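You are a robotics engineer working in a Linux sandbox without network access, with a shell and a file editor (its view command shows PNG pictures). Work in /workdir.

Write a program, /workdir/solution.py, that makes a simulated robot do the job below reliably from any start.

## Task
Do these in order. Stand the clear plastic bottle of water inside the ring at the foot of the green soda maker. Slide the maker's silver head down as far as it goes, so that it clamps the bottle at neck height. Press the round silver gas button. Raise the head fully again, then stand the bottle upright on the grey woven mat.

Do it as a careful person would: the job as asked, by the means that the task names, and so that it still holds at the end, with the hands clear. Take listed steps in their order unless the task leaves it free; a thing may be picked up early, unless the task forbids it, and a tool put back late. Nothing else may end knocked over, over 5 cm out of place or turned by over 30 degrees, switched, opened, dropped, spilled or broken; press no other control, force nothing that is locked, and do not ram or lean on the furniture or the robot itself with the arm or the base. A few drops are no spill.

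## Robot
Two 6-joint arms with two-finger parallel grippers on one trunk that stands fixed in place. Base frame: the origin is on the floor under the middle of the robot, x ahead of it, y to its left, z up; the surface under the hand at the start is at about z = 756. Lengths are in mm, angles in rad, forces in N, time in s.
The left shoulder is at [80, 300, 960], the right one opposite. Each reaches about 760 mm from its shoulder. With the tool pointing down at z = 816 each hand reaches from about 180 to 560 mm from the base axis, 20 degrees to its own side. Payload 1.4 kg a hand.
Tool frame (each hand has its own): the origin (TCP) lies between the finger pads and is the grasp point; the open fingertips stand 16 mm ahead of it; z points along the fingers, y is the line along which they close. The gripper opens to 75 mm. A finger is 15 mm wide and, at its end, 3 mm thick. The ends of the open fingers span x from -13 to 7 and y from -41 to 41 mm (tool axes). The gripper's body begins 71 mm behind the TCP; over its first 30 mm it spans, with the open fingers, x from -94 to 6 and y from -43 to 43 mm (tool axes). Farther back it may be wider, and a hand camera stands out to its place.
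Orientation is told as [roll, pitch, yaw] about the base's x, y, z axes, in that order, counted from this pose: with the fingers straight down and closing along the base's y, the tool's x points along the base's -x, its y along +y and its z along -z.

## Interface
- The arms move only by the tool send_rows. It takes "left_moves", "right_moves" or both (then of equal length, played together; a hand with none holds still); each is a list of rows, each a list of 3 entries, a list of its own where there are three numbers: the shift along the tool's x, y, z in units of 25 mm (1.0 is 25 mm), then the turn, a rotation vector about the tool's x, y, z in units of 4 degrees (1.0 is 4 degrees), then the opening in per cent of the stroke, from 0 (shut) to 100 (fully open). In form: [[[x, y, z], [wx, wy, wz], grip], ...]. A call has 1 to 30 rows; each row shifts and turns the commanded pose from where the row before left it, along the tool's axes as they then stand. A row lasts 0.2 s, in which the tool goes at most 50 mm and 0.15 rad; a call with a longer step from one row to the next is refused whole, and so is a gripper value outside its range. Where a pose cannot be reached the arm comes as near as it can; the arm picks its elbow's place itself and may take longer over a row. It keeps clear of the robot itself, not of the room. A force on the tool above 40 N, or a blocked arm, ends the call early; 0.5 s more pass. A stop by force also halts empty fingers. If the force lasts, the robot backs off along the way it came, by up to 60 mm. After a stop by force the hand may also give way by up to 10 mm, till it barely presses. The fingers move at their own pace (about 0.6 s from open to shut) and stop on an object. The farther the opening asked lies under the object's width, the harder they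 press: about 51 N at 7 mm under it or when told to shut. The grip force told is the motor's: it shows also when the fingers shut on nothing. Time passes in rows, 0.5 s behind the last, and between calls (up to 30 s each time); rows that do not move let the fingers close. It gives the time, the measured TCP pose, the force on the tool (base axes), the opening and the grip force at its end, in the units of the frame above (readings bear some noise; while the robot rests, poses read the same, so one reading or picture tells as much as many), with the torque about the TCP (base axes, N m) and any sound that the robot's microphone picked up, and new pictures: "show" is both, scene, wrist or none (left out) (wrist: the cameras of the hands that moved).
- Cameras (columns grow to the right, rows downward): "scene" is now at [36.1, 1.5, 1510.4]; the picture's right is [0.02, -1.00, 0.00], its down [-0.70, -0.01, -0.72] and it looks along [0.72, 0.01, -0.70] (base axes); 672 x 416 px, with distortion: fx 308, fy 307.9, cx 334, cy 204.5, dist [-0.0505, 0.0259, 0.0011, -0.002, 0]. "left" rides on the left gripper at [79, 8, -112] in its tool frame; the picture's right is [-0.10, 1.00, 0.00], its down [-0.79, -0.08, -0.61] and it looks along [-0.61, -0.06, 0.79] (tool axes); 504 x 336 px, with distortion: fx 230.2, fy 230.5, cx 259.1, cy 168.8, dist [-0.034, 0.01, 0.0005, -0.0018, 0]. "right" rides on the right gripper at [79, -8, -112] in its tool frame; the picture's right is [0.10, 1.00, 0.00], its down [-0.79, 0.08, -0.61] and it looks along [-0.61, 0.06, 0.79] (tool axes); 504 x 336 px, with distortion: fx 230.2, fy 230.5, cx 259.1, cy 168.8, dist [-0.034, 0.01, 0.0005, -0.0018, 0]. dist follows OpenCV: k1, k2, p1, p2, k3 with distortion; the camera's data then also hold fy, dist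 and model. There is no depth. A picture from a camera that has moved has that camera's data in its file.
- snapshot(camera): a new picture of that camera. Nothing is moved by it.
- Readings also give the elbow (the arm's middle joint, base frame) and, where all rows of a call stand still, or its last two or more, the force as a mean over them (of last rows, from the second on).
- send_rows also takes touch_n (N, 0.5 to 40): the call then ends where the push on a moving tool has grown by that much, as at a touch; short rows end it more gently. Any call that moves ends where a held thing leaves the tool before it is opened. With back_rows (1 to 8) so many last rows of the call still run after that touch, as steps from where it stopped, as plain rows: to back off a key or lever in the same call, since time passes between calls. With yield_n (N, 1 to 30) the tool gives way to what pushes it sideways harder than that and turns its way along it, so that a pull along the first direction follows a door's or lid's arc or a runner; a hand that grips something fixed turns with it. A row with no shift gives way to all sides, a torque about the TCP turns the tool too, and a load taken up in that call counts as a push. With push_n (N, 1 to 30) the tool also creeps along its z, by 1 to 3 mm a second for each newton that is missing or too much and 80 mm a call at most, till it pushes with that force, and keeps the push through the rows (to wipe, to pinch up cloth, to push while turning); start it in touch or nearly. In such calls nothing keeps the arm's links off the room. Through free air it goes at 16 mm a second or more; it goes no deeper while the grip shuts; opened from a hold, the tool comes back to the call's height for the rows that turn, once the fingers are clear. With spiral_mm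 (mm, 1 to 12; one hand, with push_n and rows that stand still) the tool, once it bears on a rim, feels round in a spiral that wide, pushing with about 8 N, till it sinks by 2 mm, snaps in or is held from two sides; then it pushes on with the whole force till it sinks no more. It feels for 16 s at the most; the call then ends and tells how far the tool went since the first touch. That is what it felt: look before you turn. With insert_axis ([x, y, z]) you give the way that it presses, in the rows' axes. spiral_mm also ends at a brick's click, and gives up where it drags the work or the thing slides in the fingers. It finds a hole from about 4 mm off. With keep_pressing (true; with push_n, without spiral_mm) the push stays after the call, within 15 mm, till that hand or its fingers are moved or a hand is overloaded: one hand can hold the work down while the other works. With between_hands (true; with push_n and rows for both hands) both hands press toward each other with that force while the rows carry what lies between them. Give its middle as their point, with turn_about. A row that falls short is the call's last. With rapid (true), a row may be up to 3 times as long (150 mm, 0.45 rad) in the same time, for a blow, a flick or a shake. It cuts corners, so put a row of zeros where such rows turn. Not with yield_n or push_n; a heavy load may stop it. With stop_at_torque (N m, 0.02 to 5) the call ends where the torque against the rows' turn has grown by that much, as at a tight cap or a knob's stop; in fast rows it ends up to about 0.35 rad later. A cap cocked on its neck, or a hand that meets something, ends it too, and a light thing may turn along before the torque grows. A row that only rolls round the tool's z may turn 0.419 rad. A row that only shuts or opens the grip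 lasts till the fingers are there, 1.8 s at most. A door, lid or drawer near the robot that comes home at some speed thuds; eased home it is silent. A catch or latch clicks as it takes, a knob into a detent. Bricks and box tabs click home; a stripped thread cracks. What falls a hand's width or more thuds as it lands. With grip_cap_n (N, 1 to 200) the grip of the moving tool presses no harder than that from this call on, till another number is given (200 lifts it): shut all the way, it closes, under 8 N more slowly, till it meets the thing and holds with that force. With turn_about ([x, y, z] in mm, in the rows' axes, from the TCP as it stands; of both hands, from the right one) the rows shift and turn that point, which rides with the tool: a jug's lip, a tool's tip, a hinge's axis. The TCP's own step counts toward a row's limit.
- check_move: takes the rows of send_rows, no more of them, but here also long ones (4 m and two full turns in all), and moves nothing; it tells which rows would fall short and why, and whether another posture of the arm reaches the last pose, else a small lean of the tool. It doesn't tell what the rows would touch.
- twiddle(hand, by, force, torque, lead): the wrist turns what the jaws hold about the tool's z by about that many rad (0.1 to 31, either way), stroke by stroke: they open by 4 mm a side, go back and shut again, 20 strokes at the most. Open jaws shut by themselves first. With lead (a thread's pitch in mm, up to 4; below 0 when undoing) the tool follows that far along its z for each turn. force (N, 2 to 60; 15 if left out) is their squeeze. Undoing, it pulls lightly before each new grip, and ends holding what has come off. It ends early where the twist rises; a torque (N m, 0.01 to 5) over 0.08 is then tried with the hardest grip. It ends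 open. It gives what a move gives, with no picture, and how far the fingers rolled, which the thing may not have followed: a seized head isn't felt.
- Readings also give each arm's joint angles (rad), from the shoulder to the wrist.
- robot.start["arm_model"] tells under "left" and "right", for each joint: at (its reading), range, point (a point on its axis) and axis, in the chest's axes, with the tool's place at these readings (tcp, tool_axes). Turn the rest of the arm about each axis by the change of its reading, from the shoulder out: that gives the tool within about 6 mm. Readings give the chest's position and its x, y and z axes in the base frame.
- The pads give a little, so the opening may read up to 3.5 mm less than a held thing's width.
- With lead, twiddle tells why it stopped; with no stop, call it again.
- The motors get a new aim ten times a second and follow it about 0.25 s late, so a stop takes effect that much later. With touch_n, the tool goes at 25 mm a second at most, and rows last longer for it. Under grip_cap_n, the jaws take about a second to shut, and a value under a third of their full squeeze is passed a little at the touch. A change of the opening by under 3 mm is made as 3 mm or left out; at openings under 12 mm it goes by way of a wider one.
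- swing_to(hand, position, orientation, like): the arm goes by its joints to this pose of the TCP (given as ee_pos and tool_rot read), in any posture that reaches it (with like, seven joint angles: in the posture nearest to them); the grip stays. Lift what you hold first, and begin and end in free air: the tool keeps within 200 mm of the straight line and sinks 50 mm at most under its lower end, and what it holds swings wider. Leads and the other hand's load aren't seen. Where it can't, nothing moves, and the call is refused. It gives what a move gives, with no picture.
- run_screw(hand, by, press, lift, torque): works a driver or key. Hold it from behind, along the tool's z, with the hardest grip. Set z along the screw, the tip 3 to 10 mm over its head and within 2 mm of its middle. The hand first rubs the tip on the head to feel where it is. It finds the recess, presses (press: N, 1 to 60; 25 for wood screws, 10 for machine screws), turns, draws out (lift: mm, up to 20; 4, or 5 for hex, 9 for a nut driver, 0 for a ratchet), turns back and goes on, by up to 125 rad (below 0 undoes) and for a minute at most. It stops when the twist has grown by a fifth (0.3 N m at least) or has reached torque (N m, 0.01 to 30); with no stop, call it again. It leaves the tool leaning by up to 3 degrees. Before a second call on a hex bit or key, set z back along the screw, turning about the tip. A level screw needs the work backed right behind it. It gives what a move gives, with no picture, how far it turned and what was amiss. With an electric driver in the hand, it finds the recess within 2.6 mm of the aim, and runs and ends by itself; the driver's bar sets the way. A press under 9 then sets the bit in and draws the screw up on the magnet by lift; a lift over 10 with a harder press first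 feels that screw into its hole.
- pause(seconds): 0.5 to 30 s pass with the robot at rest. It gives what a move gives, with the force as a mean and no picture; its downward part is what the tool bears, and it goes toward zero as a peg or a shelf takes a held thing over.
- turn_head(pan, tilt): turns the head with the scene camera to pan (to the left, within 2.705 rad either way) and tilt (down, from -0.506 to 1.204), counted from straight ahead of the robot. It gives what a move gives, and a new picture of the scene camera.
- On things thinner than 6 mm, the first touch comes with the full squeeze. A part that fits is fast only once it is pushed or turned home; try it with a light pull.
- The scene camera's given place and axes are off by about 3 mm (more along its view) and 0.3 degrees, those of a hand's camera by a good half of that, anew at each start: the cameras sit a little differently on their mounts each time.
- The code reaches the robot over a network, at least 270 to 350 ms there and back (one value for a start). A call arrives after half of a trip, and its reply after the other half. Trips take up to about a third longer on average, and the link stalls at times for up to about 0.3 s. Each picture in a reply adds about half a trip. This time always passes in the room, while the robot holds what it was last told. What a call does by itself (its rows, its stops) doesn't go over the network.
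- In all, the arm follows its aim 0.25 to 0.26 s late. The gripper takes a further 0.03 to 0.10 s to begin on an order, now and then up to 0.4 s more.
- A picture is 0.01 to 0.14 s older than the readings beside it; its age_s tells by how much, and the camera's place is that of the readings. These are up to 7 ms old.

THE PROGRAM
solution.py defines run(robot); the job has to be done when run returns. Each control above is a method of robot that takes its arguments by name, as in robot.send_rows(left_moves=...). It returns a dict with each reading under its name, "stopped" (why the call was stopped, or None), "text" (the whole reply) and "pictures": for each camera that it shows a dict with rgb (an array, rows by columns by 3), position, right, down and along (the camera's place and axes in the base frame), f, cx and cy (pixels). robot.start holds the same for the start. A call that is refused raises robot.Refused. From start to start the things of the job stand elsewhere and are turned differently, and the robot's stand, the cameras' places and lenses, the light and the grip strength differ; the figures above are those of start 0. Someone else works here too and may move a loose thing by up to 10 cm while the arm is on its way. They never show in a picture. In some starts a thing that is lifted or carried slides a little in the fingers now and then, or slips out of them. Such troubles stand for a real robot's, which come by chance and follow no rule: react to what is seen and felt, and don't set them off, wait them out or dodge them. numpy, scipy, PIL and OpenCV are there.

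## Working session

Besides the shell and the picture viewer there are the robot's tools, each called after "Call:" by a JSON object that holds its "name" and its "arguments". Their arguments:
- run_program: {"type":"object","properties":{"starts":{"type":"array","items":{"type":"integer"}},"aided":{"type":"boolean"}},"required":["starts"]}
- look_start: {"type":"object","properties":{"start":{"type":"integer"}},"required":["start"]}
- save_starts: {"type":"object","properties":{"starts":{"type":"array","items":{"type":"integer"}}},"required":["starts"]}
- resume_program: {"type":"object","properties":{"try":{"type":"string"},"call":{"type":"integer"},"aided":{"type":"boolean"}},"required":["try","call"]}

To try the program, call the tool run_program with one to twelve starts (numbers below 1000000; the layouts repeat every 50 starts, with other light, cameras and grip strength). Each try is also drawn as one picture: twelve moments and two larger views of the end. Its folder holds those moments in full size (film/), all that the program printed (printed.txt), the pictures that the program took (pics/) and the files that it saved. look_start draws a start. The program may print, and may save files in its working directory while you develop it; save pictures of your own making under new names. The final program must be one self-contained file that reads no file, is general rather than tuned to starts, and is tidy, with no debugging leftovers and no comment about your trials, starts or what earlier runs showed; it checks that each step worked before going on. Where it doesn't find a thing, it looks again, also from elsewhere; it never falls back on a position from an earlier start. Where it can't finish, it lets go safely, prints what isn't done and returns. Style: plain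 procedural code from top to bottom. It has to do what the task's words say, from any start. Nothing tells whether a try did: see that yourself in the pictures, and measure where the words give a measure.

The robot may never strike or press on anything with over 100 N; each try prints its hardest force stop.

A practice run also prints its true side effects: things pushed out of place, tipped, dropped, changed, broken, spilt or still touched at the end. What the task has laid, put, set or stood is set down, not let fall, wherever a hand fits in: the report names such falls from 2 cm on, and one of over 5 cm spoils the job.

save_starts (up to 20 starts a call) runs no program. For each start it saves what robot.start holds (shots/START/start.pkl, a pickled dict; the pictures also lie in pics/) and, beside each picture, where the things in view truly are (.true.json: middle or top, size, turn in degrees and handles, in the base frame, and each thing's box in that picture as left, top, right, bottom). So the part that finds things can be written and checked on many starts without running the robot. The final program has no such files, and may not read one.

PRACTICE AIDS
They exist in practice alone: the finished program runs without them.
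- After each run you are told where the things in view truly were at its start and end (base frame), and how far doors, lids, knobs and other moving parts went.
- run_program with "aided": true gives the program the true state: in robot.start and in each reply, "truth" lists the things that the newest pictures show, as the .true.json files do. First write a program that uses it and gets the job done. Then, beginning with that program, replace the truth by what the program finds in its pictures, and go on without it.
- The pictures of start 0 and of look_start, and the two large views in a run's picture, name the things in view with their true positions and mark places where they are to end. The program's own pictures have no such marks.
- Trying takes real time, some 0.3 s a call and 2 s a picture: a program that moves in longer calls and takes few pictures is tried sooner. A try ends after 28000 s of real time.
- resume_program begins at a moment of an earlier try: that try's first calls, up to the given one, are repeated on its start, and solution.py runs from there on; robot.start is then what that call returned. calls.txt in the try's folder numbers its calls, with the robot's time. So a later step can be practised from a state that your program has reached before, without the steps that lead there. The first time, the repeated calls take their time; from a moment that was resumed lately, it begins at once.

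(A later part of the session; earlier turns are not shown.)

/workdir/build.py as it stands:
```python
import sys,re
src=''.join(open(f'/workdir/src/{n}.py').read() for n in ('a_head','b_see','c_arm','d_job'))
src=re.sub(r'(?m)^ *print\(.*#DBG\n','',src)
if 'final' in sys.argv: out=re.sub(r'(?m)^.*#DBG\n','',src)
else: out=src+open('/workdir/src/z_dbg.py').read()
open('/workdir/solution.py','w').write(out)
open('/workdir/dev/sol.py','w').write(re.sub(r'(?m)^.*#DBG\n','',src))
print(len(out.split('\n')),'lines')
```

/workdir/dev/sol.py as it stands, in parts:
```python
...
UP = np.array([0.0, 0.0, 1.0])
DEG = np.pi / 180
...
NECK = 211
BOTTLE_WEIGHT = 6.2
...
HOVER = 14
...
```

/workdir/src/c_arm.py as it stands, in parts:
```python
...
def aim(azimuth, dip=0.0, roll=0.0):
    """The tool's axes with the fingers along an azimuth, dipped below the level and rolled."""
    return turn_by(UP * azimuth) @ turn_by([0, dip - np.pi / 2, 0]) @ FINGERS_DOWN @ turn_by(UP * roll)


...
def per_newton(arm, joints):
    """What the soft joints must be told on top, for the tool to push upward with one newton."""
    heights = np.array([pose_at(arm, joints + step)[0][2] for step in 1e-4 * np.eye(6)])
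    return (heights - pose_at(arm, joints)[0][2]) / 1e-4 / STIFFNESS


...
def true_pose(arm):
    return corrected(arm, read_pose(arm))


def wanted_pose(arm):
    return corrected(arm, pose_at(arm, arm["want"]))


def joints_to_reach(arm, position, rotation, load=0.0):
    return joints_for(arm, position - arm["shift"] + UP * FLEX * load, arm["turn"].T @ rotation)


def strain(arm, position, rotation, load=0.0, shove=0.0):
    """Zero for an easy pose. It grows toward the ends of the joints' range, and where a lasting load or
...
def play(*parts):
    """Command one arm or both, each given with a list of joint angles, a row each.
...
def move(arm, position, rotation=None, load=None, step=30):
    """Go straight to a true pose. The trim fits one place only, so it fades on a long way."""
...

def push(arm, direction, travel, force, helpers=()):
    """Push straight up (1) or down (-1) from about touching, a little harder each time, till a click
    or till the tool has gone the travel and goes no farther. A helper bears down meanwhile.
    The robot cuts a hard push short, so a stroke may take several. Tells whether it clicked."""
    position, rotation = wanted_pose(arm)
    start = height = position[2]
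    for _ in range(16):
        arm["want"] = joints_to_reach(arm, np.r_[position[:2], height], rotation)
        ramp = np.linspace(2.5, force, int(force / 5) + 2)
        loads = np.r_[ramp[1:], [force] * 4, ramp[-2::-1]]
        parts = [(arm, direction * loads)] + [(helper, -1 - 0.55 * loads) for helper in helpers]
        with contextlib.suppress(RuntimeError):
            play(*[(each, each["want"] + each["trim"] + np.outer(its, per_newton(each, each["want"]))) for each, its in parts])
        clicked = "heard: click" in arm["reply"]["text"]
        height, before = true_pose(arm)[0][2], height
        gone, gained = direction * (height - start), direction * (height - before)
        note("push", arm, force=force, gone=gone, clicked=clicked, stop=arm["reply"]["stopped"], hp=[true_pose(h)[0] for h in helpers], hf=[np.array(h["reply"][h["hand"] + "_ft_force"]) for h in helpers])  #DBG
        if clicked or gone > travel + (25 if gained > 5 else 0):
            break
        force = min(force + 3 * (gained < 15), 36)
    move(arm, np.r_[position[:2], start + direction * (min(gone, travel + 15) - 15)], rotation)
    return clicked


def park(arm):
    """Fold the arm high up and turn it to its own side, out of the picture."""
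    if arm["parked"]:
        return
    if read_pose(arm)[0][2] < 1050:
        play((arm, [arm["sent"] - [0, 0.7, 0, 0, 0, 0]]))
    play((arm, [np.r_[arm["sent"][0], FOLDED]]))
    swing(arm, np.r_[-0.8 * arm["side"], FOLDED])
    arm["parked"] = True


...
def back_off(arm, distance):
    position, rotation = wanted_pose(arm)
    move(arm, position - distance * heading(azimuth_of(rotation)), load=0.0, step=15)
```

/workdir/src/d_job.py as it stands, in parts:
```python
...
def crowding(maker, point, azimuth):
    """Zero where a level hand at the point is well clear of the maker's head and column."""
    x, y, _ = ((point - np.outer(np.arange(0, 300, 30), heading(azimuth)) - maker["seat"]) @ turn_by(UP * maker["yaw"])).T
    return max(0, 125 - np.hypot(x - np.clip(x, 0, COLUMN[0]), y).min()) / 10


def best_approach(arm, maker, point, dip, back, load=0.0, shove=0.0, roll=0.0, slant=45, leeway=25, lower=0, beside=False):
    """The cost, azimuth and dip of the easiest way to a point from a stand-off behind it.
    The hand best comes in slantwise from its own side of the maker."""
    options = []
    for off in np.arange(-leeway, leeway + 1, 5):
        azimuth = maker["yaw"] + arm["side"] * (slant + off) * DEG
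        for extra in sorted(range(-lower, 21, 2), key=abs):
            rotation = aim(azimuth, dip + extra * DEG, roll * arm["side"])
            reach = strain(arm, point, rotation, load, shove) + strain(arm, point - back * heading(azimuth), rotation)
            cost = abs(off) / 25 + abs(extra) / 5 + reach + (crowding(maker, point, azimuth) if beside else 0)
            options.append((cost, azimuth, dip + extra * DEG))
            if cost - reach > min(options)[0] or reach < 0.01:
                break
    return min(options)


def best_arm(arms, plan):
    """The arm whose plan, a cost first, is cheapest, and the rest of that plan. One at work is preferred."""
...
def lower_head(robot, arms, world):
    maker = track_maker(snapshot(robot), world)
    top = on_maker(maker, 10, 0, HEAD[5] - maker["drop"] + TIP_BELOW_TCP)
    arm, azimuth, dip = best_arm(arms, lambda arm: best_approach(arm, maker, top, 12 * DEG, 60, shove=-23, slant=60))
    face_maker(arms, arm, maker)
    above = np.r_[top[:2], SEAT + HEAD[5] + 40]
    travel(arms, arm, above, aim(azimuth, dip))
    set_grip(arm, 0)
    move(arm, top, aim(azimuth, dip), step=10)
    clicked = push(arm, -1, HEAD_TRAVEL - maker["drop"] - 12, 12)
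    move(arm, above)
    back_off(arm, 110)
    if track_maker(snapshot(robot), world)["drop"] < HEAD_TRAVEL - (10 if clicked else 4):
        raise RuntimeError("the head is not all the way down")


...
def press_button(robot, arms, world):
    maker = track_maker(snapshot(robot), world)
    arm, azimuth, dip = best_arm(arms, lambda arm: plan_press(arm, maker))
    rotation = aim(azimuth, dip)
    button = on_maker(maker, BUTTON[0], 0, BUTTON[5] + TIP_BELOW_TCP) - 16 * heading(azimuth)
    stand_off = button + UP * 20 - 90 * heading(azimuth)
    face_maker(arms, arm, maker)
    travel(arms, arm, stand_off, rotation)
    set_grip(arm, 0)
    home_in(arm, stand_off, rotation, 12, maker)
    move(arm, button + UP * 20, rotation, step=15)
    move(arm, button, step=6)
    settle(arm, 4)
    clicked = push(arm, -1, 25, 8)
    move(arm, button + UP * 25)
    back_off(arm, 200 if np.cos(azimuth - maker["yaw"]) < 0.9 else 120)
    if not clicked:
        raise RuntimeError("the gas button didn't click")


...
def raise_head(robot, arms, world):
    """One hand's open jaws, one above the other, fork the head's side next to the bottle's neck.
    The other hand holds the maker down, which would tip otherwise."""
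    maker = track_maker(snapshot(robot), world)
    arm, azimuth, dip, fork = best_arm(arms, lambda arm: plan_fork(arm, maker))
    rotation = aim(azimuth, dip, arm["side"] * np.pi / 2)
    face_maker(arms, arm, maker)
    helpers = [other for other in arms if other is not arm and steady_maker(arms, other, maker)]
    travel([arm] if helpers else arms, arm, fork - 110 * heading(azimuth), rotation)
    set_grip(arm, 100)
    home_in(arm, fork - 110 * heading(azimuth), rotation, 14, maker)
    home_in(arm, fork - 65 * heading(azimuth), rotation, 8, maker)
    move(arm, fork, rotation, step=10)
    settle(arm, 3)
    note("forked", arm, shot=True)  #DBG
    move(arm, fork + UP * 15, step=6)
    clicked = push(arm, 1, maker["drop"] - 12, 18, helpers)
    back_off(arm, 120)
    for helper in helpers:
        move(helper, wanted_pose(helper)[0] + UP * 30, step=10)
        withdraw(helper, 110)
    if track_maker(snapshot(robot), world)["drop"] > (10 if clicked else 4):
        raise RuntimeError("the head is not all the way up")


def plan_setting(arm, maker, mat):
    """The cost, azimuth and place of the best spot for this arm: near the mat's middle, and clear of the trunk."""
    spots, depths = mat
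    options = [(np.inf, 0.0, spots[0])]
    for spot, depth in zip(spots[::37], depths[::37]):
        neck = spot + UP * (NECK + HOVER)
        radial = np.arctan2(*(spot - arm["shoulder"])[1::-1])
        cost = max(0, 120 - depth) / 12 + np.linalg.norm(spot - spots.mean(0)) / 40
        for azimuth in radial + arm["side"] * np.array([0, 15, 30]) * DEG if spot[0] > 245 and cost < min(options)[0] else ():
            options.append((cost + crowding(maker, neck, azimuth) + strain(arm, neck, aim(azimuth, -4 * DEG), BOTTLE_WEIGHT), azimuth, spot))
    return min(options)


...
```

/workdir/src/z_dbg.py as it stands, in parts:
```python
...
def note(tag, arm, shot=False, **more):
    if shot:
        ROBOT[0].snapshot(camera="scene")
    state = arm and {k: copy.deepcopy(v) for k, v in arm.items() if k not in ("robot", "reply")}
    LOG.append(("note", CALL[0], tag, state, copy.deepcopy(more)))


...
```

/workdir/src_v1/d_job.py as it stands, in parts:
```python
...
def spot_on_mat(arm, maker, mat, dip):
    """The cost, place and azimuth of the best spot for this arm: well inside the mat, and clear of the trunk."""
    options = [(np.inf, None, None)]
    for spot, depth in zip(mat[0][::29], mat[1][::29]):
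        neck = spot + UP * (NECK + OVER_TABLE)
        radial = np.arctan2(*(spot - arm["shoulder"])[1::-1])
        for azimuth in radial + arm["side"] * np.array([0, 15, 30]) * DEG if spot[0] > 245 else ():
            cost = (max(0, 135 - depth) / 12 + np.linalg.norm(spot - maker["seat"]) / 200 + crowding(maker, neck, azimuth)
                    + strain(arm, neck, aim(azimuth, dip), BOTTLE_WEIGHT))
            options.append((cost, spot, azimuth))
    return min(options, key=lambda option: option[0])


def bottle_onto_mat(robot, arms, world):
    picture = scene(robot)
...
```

View /workdir/runs/020_start54/film.png

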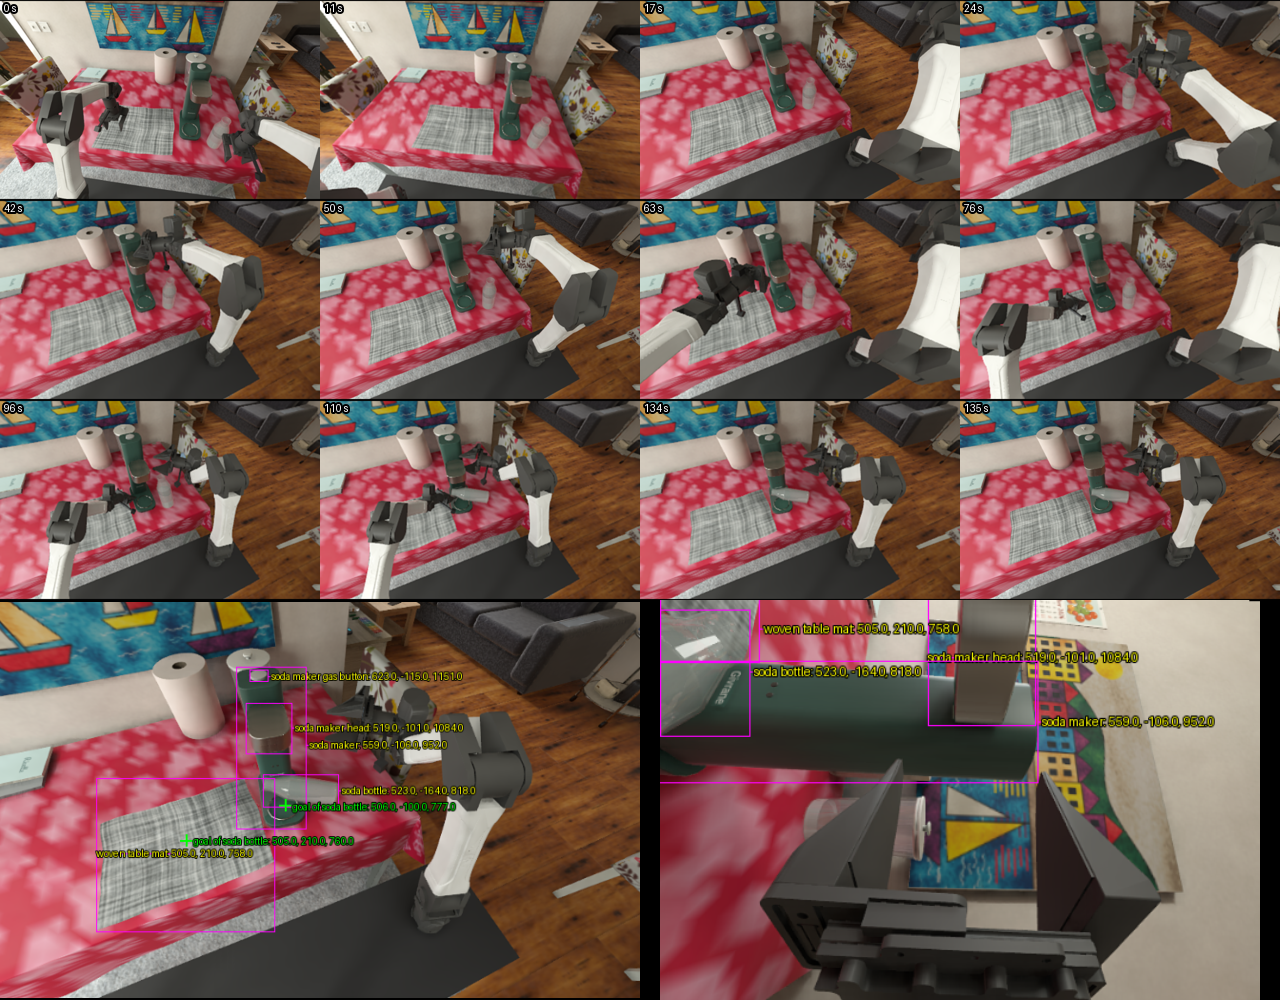

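```bash
cd /workdir; python - <<'E'
p='src/c_arm.py'; s=open(p).read()
a=s.index('def push('); b=s.index('def park(')
s=s[:a]+'''def push(arm, direction, travel, force, helpers=()):
    """Push straight up (1) or down (-1) from about touching, a little harder each time, till a click
    or till the tool has gone the travel and goes no farther. A helper bears down meanwhile.
    The robot cuts a hard push short, so a stroke may take several. Tells whether it clicked."""
    position, rotation = wanted_pose(arm)
    start = height = position[2]
    rests = [(helper, helper["want"] + helper["trim"], per_newton(helper, helper["want"])) for helper in helpers]
    for _ in range(16):
        arm["want"] = joints_to_reach(arm, np.r_[position[:2], height], rotation)
        ramp = np.linspace(2.5, force, int(force / 5) + 2)
        loads = np.r_[ramp[1:], [force] * 4, ramp[-2::-1]]
        with contextlib.suppress(RuntimeError):
            play((arm, arm["want"] + arm["trim"] + np.outer(direction * loads, per_newton(arm, arm["want"]))),
                 *[(helper, rest - np.outer(1 + 0.55 * loads, upward)) for helper, rest, upward in rests])
        clicked = "heard: click" in arm["reply"]["text"]
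        height, before = true_pose(arm)[0][2], height
        gone, gained = direction * (height - start), direction * (height - before)
        note("push", arm, force=force, gone=gone, clicked=clicked, stop=arm["reply"]["stopped"], hp=[true_pose(h)[0] for h in helpers])  #DBG
        if clicked or gone > travel + (25 if gained > 5 else 0):
            break
        force = min(force + 3 * (gained < 15), 36)
    return clicked


'''+s[b:]
open(p,'w').write(s)
p='src/d_job.py'; s=open(p).read()
s=s.replace('''    move(arm, above)
    back_off(arm, 110)''','''    move(arm, above, aim(azimuth, dip))
    back_off(arm, 110)''')
s=s.replace('''    move(arm, button + UP * 25)
''','''    move(arm, button + UP * 25, rotation)
''')
s=s.replace('''18, helpers)
''','''18, helpers)
    risen = maker["drop"] if clicked else min(true_pose(arm)[0][2] - 15 - fork[2], maker["drop"])
    move(arm, fork + UP * (risen + 3), rotation)
''')
s=s.replace('return min(options)\n\n\ndef bottle_onto_mat','return min(options, key=lambda option: option[0])\n\n\ndef bottle_onto_mat')
s=s.replace('''    options = [(np.inf, 0.0, spots[0])]
    for spot, depth in zip(spots[::37], depths[::37]):
        neck = spot + UP * (NECK + HOVER)
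        radial = np.arctan2(*(spot - arm["shoulder"])[1::-1])
        cost = max(0, 120 - depth) / 12 + np.linalg.norm(spot - spots.mean(0)) / 40
        for azimuth in radial + arm["side"] * np.array([0, 15, 30]) * DEG if spot[0] > 245 and cost < min(options)[0] else ():
            options.append((cost + crowding(maker, neck, azimuth) + strain(arm, neck, aim(azimuth, -4 * DEG), BOTTLE_WEIGHT), azimuth, spot))
    return min(options, key=lambda option: option[0])
''','''    best = np.inf, 0.0, spots[0]
    for spot, depth in zip(spots[::37], depths[::37]):
        neck = spot + UP * (NECK + HOVER)
        radial = np.arctan2(*(spot - arm["shoulder"])[1::-1])
        off_middle = max(0, 120 - depth) / 12 + np.linalg.norm(spot - spots.mean(0)) / 40
        if spot[0] > 245 and off_middle < best[0]:
            for azimuth in radial + arm["side"] * np.array([0, 15, 30]) * DEG:
                cost = off_middle + crowding(maker, neck, azimuth) + strain(arm, neck, aim(azimuth, -4 * DEG), BOTTLE_WEIGHT)
                if cost < best[0]:
                    best = cost, azimuth, spot
    return best
''')
open(p,'w').write(s)
E
python build.py; cd dev; python mock.py 0 42
```

```text
1125 lines
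0 [512. -70.] 131c 41p 257s R1.2 R0.0/60/12 R0.0/45/12 R2.8/65/-3 H1/-55/35 L1.8 in153 raise:col=17 
42 [512. -20.] 129c 41p 255s L2.5 L0.0/-60/12 L0.2/-40/12 L4.5/-65/-3 H1/55/35 L1.6 in162 raise:col=17 bottl:q=4 
```

Call:
{"name": "run_program", "arguments": {"starts": [51,52,54,55,56,57,58,59,60,61,62,82], "aided": true}}

```text
start 51: the program ran to its end; ended at 299 s after 174 calls; force stops 0; side effects: none; picture: runs/021_start51/film.png
truly, at the start (base frame, mm): soda bottle middle [464.0, -247.0, 869.0], turned -9.0 degrees; soda maker bottle seat top [512.0, -120.0, 777.0], turned -90.0 degrees; soda maker head middle [525.0, -120.0, 1084.0], slid to 0.8 (shut 0.0, open 58.0); soda maker gas button middle [630.0, -120.0, 1151.0], slid to -0.0 (shut 0.0, open 3.0); woven table mat middle [505.0, 210.0, 758.0], its own corners [[665.0, 452.0, 758.0], [334.0, 438.0, 760.0], [351.0, -23.0, 758.0], [682.0, -9.0, 759.0]], 100% lying open; soda maker middle [565.0, -120.0, 952.0], turned -90.0 degrees
truly, at the end (base frame, mm): soda bottle middle [455.0, 188.0, 870.0], turned 36.0 degrees; soda maker bottle seat top [512.0, -120.0, 777.0], turned -90.0 degrees; soda maker head middle [525.0, -120.0, 1084.0], slid to 0.2 (shut 0.0, open 58.0); soda maker gas button middle [630.0, -120.0, 1151.0], slid to -0.0 (shut 0.0, open 3.0); woven table mat middle [505.0, 210.0, 758.0], its own corners [[665.0, 452.0, 758.0], [334.0, 438.0, 760.0], [351.0, -23.0, 758.0], [682.0, -9.0, 759.0]], 100% lying open
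truly, parts that move: soda maker head slides from 0 (shut) to 58 (open) mm: 0.8 at the start, 0 to 58 on the way, 0.2 at the end; soda maker gas button slides from 0 (shut) to 3 (open) mm: -0 at the start, -0 to 3 on the way, -0 at the end
Trouble, trying to stand the bottle on the mat: stopped in row 4 (right hand): the arm was blocked; the commanded pose is now the measured one
Trouble, trying to stand the bottle on the mat: the bottle is not in sight
Trouble, trying to stand the bottle on the mat: the bottle is not in sight
Trouble, trying to stand the bottle on the mat: the bottle is not in sight
Not done: stand the bottle on the mat

start 52: the program ran to its end; ended at 272 s after 152 calls; force stops 0; side effects: none; picture: runs/021_start52/film.png
truly, at the start (base frame, mm): soda bottle middle [386.0, -144.0, 869.0], turned 102.0 degrees; soda maker bottle seat top [512.0, -70.0, 777.0], turned -90.0 degrees; soda maker head middle [525.0, -70.0, 1084.0], slid to 0.8 (shut 0.0, open 58.0); soda maker gas button middle [630.0, -70.0, 1151.0], slid to -0.0 (shut 0.0, open 3.0); woven table mat middle [505.0, 260.0, 758.0], its own corners [[665.0, 502.0, 758.0], [334.0, 488.0, 760.0], [351.0, 27.0, 758.0], [682.0, 41.0, 759.0]], 100% lying open; soda maker middle [565.0, -70.0, 952.0], turned -90.0 degrees
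truly, at the end (base frame, mm): soda bottle middle [508.0, 260.0, 870.0], turned 151.0 degrees; soda maker bottle seat top [512.0, -70.0, 777.0], turned -90.0 degrees; soda maker head middle [525.0, -70.0, 1084.0], slid to 0.2 (shut 0.0, open 58.0); soda maker gas button middle [630.0, -70.0, 1151.0], slid to -0.0 (shut 0.0, open 3.0); woven table mat middle [505.0, 260.0, 758.0], its own corners [[665.0, 502.0, 758.0], [334.0, 488.0, 760.0], [351.0, 27.0, 758.0], [682.0, 41.0, 759.0]], 100% lying open
truly, parts that move: soda maker head slides from 0 (shut) to 58 (open) mm: 0.8 at the start, 0 to 58 on the way, 0.2 at the end; soda maker gas button slides from 0 (shut) to 3 (open) mm: -0 at the start, -0 to 2 on the way, -0 at the end
Done: the water is fizzed and the bottle stands on the mat.

start 54: the program ran to its end; ended at 269 s after 150 calls; force stops 0; side effects: none; picture: runs/021_start54/film.png
truly, at the start (base frame, mm): soda bottle middle [451.0, -257.0, 869.0], turned -144.0 degrees; soda maker bottle seat top [512.0, -120.0, 777.0], turned -90.0 degrees; soda maker head middle [525.0, -120.0, 1084.0], slid to 0.8 (shut 0.0, open 58.0); soda maker gas button middle [630.0, -120.0, 1151.0], slid to -0.0 (shut 0.0, open 3.0); woven table mat middle [505.0, 210.0, 758.0], its own corners [[665.0, 452.0, 758.0], [334.0, 438.0, 760.0], [351.0, -23.0, 758.0], [682.0, -9.0, 759.0]], 100% lying open; soda maker middle [565.0, -120.0, 952.0], turned -90.0 degrees
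truly, at the end (base frame, mm): soda bottle middle [449.0, 102.0, 870.0], turned -115.0 degrees; soda maker bottle seat top [512.0, -120.0, 777.0], turned -90.0 degrees; soda maker head middle [525.0, -120.0, 1084.0], slid to 0.2 (shut 0.0, open 58.0); soda maker gas button middle [630.0, -120.0, 1151.0], slid to -0.0 (shut 0.0, open 3.0); woven table mat middle [505.0, 210.0, 758.0], its own corners [[665.0, 452.0, 758.0], [334.0, 438.0, 760.0], [351.0, -23.0, 758.0], [682.0, -9.0, 759.0]], 100% lying open
truly, parts that move: soda maker head slides from 0 (shut) to 58 (open) mm: 0.8 at the start, 0 to 58 on the way, 0.2 at the end; soda maker gas button slides from 0 (shut) to 3 (open) mm: -0 at the start, -0 to 3 on the way, -0 at the end
Done: the water is fizzed and the bottle stands on the mat.

start 55: the program ran to its end; ended at 302 s after 162 calls; force stops 0; side effects: none; picture: runs/021_start55/film.png
truly, at the start (base frame, mm): soda bottle middle [376.0, -157.0, 869.0], turned 177.0 degrees; soda maker bottle seat top [512.0, -70.0, 777.0], turned -90.0 degrees; soda maker head middle [525.0, -70.0, 1084.0], slid to 0.8 (shut 0.0, open 58.0); soda maker gas button middle [630.0, -70.0, 1151.0], slid to -0.0 (shut 0.0, open 3.0); woven table mat middle [505.0, 260.0, 758.0], its own corners [[665.0, 502.0, 758.0], [334.0, 488.0, 760.0], [351.0, 27.0, 758.0], [682.0, 41.0, 759.0]], 100% lying open; soda maker middle [565.0, -70.0, 952.0], turned -90.0 degrees
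truly, at the end (base frame, mm): soda bottle middle [554.0, 248.0, 870.0], turned -137.0 degrees; soda maker bottle seat top [512.0, -70.0, 777.0], turned -90.0 degrees; soda maker head middle [525.0, -70.0, 1084.0], slid to 0.2 (shut 0.0, open 58.0); soda maker gas button middle [630.0, -70.0, 1151.0], slid to -0.0 (shut 0.0, open 3.0); woven table mat middle [505.0, 260.0, 758.0], its own corners [[665.0, 502.0, 758.0], [334.0, 488.0, 760.0], [351.0, 27.0, 758.0], [682.0, 41.0, 759.0]], 100% lying open
truly, parts that move: soda maker head slides from 0 (shut) to 58 (open) mm: 0.8 at the start, 0 to 58 on the way, 0.2 at the end; soda maker gas button slides from 0 (shut) to 3 (open) mm: -0 at the start, -0 to 3 on the way, -0 at the end
Done: the water is fizzed and the bottle stands on the mat.

start 56: the program ran to its end; ended at 424 s after 260 calls; force stops 0; side effects: none; picture: runs/021_start56/film.png
truly, at the start (base frame, mm): soda bottle middle [418.0, -278.0, 869.0], turned 65.0 degrees; soda maker bottle seat top [512.0, -70.0, 777.0], turned -90.0 degrees; soda maker head middle [525.0, -70.0, 1084.0], slid to 0.8 (shut 0.0, open 58.0); soda maker gas button middle [630.0, -70.0, 1151.0], slid to -0.0 (shut 0.0, open 3.0); woven table mat middle [505.0, 260.0, 758.0], its own corners [[665.0, 502.0, 758.0], [334.0, 488.0, 760.0], [351.0, 27.0, 758.0], [682.0, 41.0, 759.0]], 100% lying open; soda maker middle [565.0, -70.0, 952.0], turned -90.0 degrees
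truly, at the end (base frame, mm): soda bottle middle [506.0, -60.0, 889.0], turned 101.0 degrees; soda maker head middle [523.0, -62.0, 1026.0], slid to 58.0 (shut 0.0, open 58.0); soda maker gas button middle [628.0, -67.0, 1151.0], slid to -0.0 (shut 0.0, open 3.0); woven table mat middle [505.0, 260.0, 758.0], its own corners [[665.0, 502.0, 758.0], [334.0, 488.0, 760.0], [351.0, 27.0, 758.0], [682.0, 41.0, 759.0]], 100% lying open
truly, parts that move: soda maker head slides from 0 (shut) to 58 (open) mm: 0.8 at the start, 0.1 to 58 on the way, 58 at the end; soda maker gas button slides from 0 (shut) to 3 (open) mm: -0 at the start, -0 to -0 on the way, -0 at the end
Trouble, trying to stand the bottle in the ring: the bottle doesn't stand within the ring
Trouble, trying to stand the bottle in the ring: the bottle doesn't stand within the ring
Trouble, trying to slide the head down: the head is not all the way down
Trouble, trying to slide the head down: the head is not all the way down
Trouble, trying to slide the head down: the head is not all the way down
Trouble, trying to slide the head down: the head is not all the way down
Not done: slide the head down; press the gas button; raise the head; stand the bottle on the mat

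start 57: the program ran to its end; ended at 269 s after 159 calls; force stops 0; side effects: none; picture: runs/021_start57/film.png
truly, at the start (base frame, mm): soda bottle middle [475.0, -296.0, 869.0], turned 93.0 degrees; soda maker bottle seat top [512.0, -70.0, 777.0], turned -90.0 degrees; soda maker head middle [525.0, -70.0, 1084.0], slid to 0.8 (shut 0.0, open 58.0); soda maker gas button middle [630.0, -70.0, 1151.0], slid to -0.0 (shut 0.0, open 3.0); woven table mat middle [505.0, 260.0, 758.0], its own corners [[665.0, 502.0, 758.0], [334.0, 488.0, 760.0], [351.0, 27.0, 758.0], [682.0, 41.0, 759.0]], 100% lying open; soda maker middle [565.0, -70.0, 952.0], turned -90.0 degrees
truly, at the end (base frame, mm): soda bottle middle [502.0, 273.0, 870.0], turned 152.0 degrees; soda maker bottle seat top [512.0, -70.0, 777.0], turned -90.0 degrees; soda maker head middle [525.0, -70.0, 1084.0], slid to 0.2 (shut 0.0, open 58.0); soda maker gas button middle [630.0, -70.0, 1151.0], slid to -0.0 (shut 0.0, open 3.0); woven table mat middle [505.0, 260.0, 758.0], its own corners [[665.0, 502.0, 758.0], [334.0, 488.0, 760.0], [351.0, 27.0, 758.0], [682.0, 41.0, 759.0]], 100% lying open
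truly, parts that move: soda maker head slides from 0 (shut) to 58 (open) mm: 0.8 at the start, 0 to 58 on the way, 0.2 at the end; soda maker gas button slides from 0 (shut) to 3 (open) mm: -0 at the start, -0 to 2.7 on the way, -0 at the end
Done: the water is fizzed and the bottle stands on the mat.

start 58: the program ran to its end; ended at 321 s after 187 calls; force stops 0; side effects: none; picture: runs/021_start58/film.png
truly, at the start (base frame, mm): soda bottle middle [384.0, -243.0, 869.0], turned 112.0 degrees; soda maker bottle seat top [512.0, -20.0, 777.0], turned -90.0 degrees; soda maker head middle [525.0, -20.0, 1084.0], slid to 0.8 (shut 0.0, open 58.0); soda maker gas button middle [630.0, -20.0, 1151.0], slid to -0.0 (shut 0.0, open 3.0); woven table mat middle [505.0, 310.0, 758.0], its own corners [[665.0, 552.0, 758.0], [334.0, 538.0, 760.0], [351.0, 77.0, 758.0], [682.0, 91.0, 759.0]], 100% lying open; soda maker middle [565.0, -20.0, 952.0], turned -90.0 degrees
truly, at the end (base frame, mm): soda bottle middle [537.0, 290.0, 870.0], turned -171.0 degrees; soda maker bottle seat top [510.0, -14.0, 777.0], turned -92.0 degrees; soda maker head middle [523.0, -14.0, 1084.0], slid to 0.1 (shut 0.0, open 58.0); soda maker gas button middle [628.0, -18.0, 1151.0], slid to -0.0 (shut 0.0, open 3.0); woven table mat middle [505.0, 310.0, 758.0], its own corners [[665.0, 552.0, 758.0], [334.0, 538.0, 760.0], [351.0, 77.0, 758.0], [682.0, 91.0, 759.0]], 100% lying open
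truly, parts that move: soda maker head slides from 0 (shut) to 58 (open) mm: 0.8 at the start, 0 to 58 on the way, 0.1 at the end; soda maker gas button slides from 0 (shut) to 3 (open) mm: -0 at the start, -0 to 1.8 on the way, -0 at the end
Trouble, trying to stand the bottle on the mat: stopped in row 7 (right hand): the held thing left the tool; the commanded pose is now the measured one
Done: the water is fizzed and the bottle stands on the mat.

start 59: the program ran to its end; ended at 302 s after 172 calls; force stops 0; side effects: none; picture: runs/021_start59/film.png
truly, at the start (base frame, mm): soda bottle middle [450.0, -309.0, 869.0], turned 179.0 degrees; soda maker bottle seat top [562.0, -70.0, 777.0], turned -90.0 degrees; soda maker head middle [575.0, -70.0, 1084.0], slid to 0.8 (shut 0.0, open 58.0); soda maker gas button middle [680.0, -70.0, 1151.0], slid to -0.0 (shut 0.0, open 3.0); woven table mat middle [555.0, 260.0, 758.0], its own corners [[715.0, 502.0, 758.0], [384.0, 488.0, 760.0], [401.0, 27.0, 758.0], [732.0, 41.0, 759.0]], 100% lying open
truly, at the end (base frame, mm): soda bottle middle [536.0, 267.0, 870.0], turned -112.0 degrees; soda maker bottle seat top [562.0, -70.0, 777.0], turned -90.0 degrees; soda maker head middle [575.0, -70.0, 1084.0], slid to 0.4 (shut 0.0, open 58.0); soda maker gas button middle [680.0, -70.0, 1151.0], slid to -0.0 (shut 0.0, open 3.0); woven table mat middle [555.0, 260.0, 758.0], its own corners [[715.0, 502.0, 758.0], [384.0, 488.0, 760.0], [401.0, 27.0, 758.0], [732.0, 41.0, 759.0]], 100% lying open
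truly, parts that move: soda maker head slides from 0 (shut) to 58 (open) mm: 0.8 at the start, 0 to 58 on the way, 0.4 at the end; soda maker gas button slides from 0 (shut) to 3 (open) mm: -0 at the start, -0 to 1.5 on the way, -0 at the end
Done: the water is fizzed and the bottle stands on the mat.

start 60: the program ran to its end; ended at 268 s after 149 calls; force stops 0; side effects: none; picture: runs/021_start60/film.png
truly, at the start (base frame, mm): soda bottle middle [465.0, -213.0, 869.0], turned 12.0 degrees; soda maker bottle seat top [512.0, -20.0, 777.0], turned -90.0 degrees; soda maker head middle [525.0, -20.0, 1084.0], slid to 0.8 (shut 0.0, open 58.0); soda maker gas button middle [630.0, -20.0, 1151.0], slid to -0.0 (shut 0.0, open 3.0); woven table mat middle [505.0, 310.0, 758.0], its own corners [[665.0, 552.0, 758.0], [334.0, 538.0, 760.0], [351.0, 77.0, 758.0], [682.0, 91.0, 759.0]], 100% lying open; soda maker middle [565.0, -20.0, 952.0], turned -90.0 degrees
truly, at the end (base frame, mm): soda bottle middle [483.0, 316.0, 870.0], turned 79.0 degrees; soda maker bottle seat top [512.0, -20.0, 777.0], turned -90.0 degrees; soda maker head middle [525.0, -20.0, 1084.0], slid to 0.2 (shut 0.0, open 58.0); soda maker gas button middle [630.0, -20.0, 1151.0], slid to -0.0 (shut 0.0, open 3.0); woven table mat middle [505.0, 310.0, 758.0], its own corners [[665.0, 552.0, 758.0], [334.0, 538.0, 760.0], [351.0, 77.0, 758.0], [682.0, 91.0, 759.0]], 100% lying open
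truly, parts that move: soda maker head slides from 0 (shut) to 58 (open) mm: 0.8 at the start, 0 to 58 on the way, 0.2 at the end; soda maker gas button slides from 0 (shut) to 3 (open) mm: -0 at the start, -0 to 3 on the way, -0 at the end
Done: the water is fizzed and the bottle stands on the mat.

start 61: the program ran to its end; ended at 306 s after 175 calls; force stops 0; side effects: none; picture: runs/021_start61/film.png
truly, at the start (base frame, mm): soda bottle middle [528.0, -300.0, 869.0], turned 173.0 degrees; soda maker bottle seat top [562.0, -120.0, 777.0], turned -90.0 degrees; soda maker head middle [575.0, -120.0, 1084.0], slid to 0.8 (shut 0.0, open 58.0); soda maker gas button middle [680.0, -120.0, 1151.0], slid to -0.0 (shut 0.0, open 3.0); woven table mat middle [555.0, 210.0, 758.0], its own corners [[715.0, 452.0, 758.0], [384.0, 438.0, 760.0], [401.0, -23.0, 758.0], [732.0, -9.0, 759.0]], 100% lying open
truly, at the end (base frame, mm): soda bottle middle [527.0, 18.0, 871.0], turned -178.0 degrees; soda maker bottle seat top [561.0, -114.0, 777.0], turned -92.0 degrees; soda maker head middle [574.0, -115.0, 1084.0], slid to 0.2 (shut 0.0, open 58.0); soda maker gas button middle [679.0, -118.0, 1151.0], slid to -0.0 (shut 0.0, open 3.0); woven table mat middle [555.0, 210.0, 758.0], its own corners [[715.0, 452.0, 758.0], [384.0, 438.0, 760.0], [400.0, -23.0, 758.0], [732.0, -9.0, 759.0]], 100% lying open
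truly, parts that move: soda maker head slides from 0 (shut) to 58 (open) mm: 0.8 at the start, 0 to 58 on the way, 0.2 at the end; soda maker gas button slides from 0 (shut) to 3 (open) mm: -0 at the start, -0 to 3 on the way, -0 at the end
Trouble, trying to stand the bottle on the mat: stopped in row 7 (left hand): the arm was blocked; the commanded pose is now the measured one
Trouble, trying to stand the bottle on the mat: the bottle is not in sight
Trouble, trying to stand the bottle on the mat: the bottle is not in sight
Trouble, trying to stand the bottle on the mat: the bottle is not in sight
Not done: stand the bottle on the mat

start 62: the program ran to its end; ended at 305 s after 177 calls; force stops 0; side effects: none; picture: runs/021_start62/film.png
truly, at the start (base frame, mm): soda bottle middle [488.0, -217.0, 869.0], turned -88.0 degrees; soda maker bottle seat top [562.0, -70.0, 777.0], turned -90.0 degrees; soda maker head middle [575.0, -70.0, 1084.0], slid to 0.8 (shut 0.0, open 58.0); soda maker gas button middle [680.0, -70.0, 1151.0], slid to -0.0 (shut 0.0, open 3.0); woven table mat middle [555.0, 260.0, 758.0], its own corners [[715.0, 502.0, 758.0], [384.0, 488.0, 760.0], [401.0, 27.0, 758.0], [732.0, 41.0, 759.0]], 100% lying open; soda maker middle [615.0, -70.0, 952.0], turned -90.0 degrees
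truly, at the end (base frame, mm): soda bottle middle [539.0, 253.0, 870.0], turned -31.0 degrees; soda maker bottle seat top [562.0, -70.0, 777.0], turned -90.0 degrees; soda maker head middle [575.0, -70.0, 1084.0], slid to 0.2 (shut 0.0, open 58.0); soda maker gas button middle [680.0, -70.0, 1151.0], slid to -0.0 (shut 0.0, open 3.0); woven table mat middle [555.0, 260.0, 758.0], its own corners [[715.0, 502.0, 758.0], [384.0, 488.0, 760.0], [401.0, 27.0, 758.0], [732.0, 41.0, 759.0]], 100% lying open
truly, parts that move: soda maker head slides from 0 (shut) to 58 (open) mm: 0.8 at the start, 0 to 58 on the way, 0.2 at the end; soda maker gas button slides from 0 (shut) to 3 (open) mm: -0 at the start, -0 to 3 on the way, -0 at the end
Done: the water is fizzed and the bottle stands on the mat.

start 82: the program ran to its end; ended at 117 s after 57 calls; force stops 0; side effects: none; picture: runs/021_start82/film.png
truly, at the start (base frame, mm): soda bottle middle [357.0, -177.0, 869.0], turned 102.0 degrees; soda maker bottle seat top [512.0, -70.0, 777.0], turned -90.0 degrees; soda maker head middle [525.0, -70.0, 1084.0], slid to 0.8 (shut 0.0, open 58.0); soda maker gas button middle [630.0, -70.0, 1151.0], slid to -0.0 (shut 0.0, open 3.0); woven table mat middle [505.0, 260.0, 758.0], its own corners [[665.0, 502.0, 758.0], [334.0, 488.0, 760.0], [351.0, 27.0, 758.0], [682.0, 41.0, 759.0]], 100% lying open; soda maker middle [565.0, -70.0, 952.0], turned -90.0 degrees
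truly, at the end (base frame, mm): soda bottle middle [357.0, -177.0, 869.0], turned 102.0 degrees; soda maker bottle seat top [512.0, -70.0, 777.0], turned -90.0 degrees; soda maker head middle [525.0, -70.0, 1084.0], slid to 0.8 (shut 0.0, open 58.0); soda maker gas button middle [630.0, -70.0, 1151.0], slid to -0.0 (shut 0.0, open 3.0); woven table mat middle [505.0, 260.0, 758.0], its own corners [[665.0, 502.0, 758.0], [334.0, 488.0, 760.0], [351.0, 27.0, 758.0], [682.0, 41.0, 759.0]], 100% lying open
truly, parts that move: soda maker head slides from 0 (shut) to 58 (open) mm: 0.8 at the start, 0.8 to 0.8 on the way, 0.8 at the end; soda maker gas button slides from 0 (shut) to 3 (open) mm: -0 at the start, -0 to -0 on the way, -0 at the end
Trouble, trying to stand the bottle in the ring: the bottle is not in sight
Trouble, trying to stand the bottle in the ring: the bottle is not in sight
Trouble, trying to stand the bottle in the ring: the bottle is not in sight
Trouble, trying to stand the bottle in the ring: the bottle is not in sight
Not done: stand the bottle in the ring; slide the head down; press the gas button; raise the head; stand the bottle on the mat
```

```bash
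cd /workdir; ls; ls dev; wc -l src/*; cat src/a_head.py
```

```text
build.py
dev
pics
runs
shots
solution.py
src
src_v1
start0
v
b1.py
b2.py
b3.py
cases_scene.pkl
d1.py
errs.py
exp.py
fit1.pkl
geo.py
gt12.pkl
headonly.py
kin.py
mock.py
mont.py
p1.py
rl.py
s1.py
s2.py
s3.py
s4.py
sol.py
t1.py
t2.py
t3.py
t4.py
t5.py
t6.py
t7.py
t8.py
tab.py
v2.py
v3.py
v4.py
v5.py
v6.py
vis.py
wall.py
x1.py
x2.py
x3.py
x4.py
x5.py
x6.py
x7.py
xlib.py
y1.py
y2.py
y3.py
y4.py
y5.py
y6.py
   53 src/a_head.py
  254 src/b_see.py
  254 src/c_arm.py
  522 src/d_job.py
   43 src/z_dbg.py
 1126 total
"""Fizz a bottle of water in the soda maker, then stand it on the mat.

The head camera finds the maker, the bottle and the mat by fitting outlines to picture edges.
The same fit in a hand's camera tells where that hand truly is, as its readings are off.
Lengths are in mm, angles in rad, forces in N.
"""
import contextlib
import warnings

import cv2
import numpy as np
from scipy.ndimage import gaussian_filter
from scipy.spatial.transform import Rotation

UP = np.array([0.0, 0.0, 1.0])
DEG = np.pi / 180
RNG = np.random.default_rng(0)
TABLE = 756.5

# The maker in its own frame: origin in the middle of the ring, x toward the column.
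# Each part is a rounded block: middle x, half length, half width, corner radius, bottom, top.
FOOT = (53, 115, 65, 42, -20, 0)
COLUMN = (118, 44.5, 50, 28.5, 0, 370)
HEAD = (12.5, 60, 44.5, 30, 286, 329.5)
BUTTON = (118, 19.5, 19.5, 19.4, 370, 377)
HEAD_TRAVEL = 58
SEAT = TABLE - FOOT[4]

# The bottle's wall from the bottom up: height, radius.
BOTTLE = ((5, 39), (150, 39.5), (199, 22), (225, 21.7))
NECK = 211

BOTTLE_WEIGHT = 6.2

# Handling it: the neck sits near the fingertips and leans back, so that the hand passes under the head.
GRIP_AHEAD = 3
LEAN = 4.5 * DEG
HOVER = 14
FOOT_BERTH = 104
TIP_BELOW_TCP = 10

# The arm's six driven joints: their range, their stiffness in N mm per rad, and how far friction
# leaves them behind. Under a load the hand sags by FLEX mm per N more than the motors read.
LOWEST = np.array([-2.58, -1.53, 0.45, -1.53, -1.53, -2.06])
HIGHEST = np.array([2.58, 2.05, 3.05, 1.53, 1.53, 2.06])
STIFFNESS = np.array([80e3, 80e3, 80e3, 11e3, 11e3, 11e3])
FRICTION = np.array([3, 9, 9, 6, 4, 2]) / 1000
FLEX = 0.65
SHOULDER_OUT, UPPER_ARM, FOREARM, ELBOW_BEND, WRIST = 20, 264, 252.3, 0.24, 73.9
WRIST_TO_TCP = np.array([43.6, 0, 166.6])
FINGERS_DOWN = np.diag([-1.0, 1.0, -1.0])
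FOLDED = [-0.35, 1.6, 0.3, 0, 0]
SAFE_HEIGHT = 1115
```

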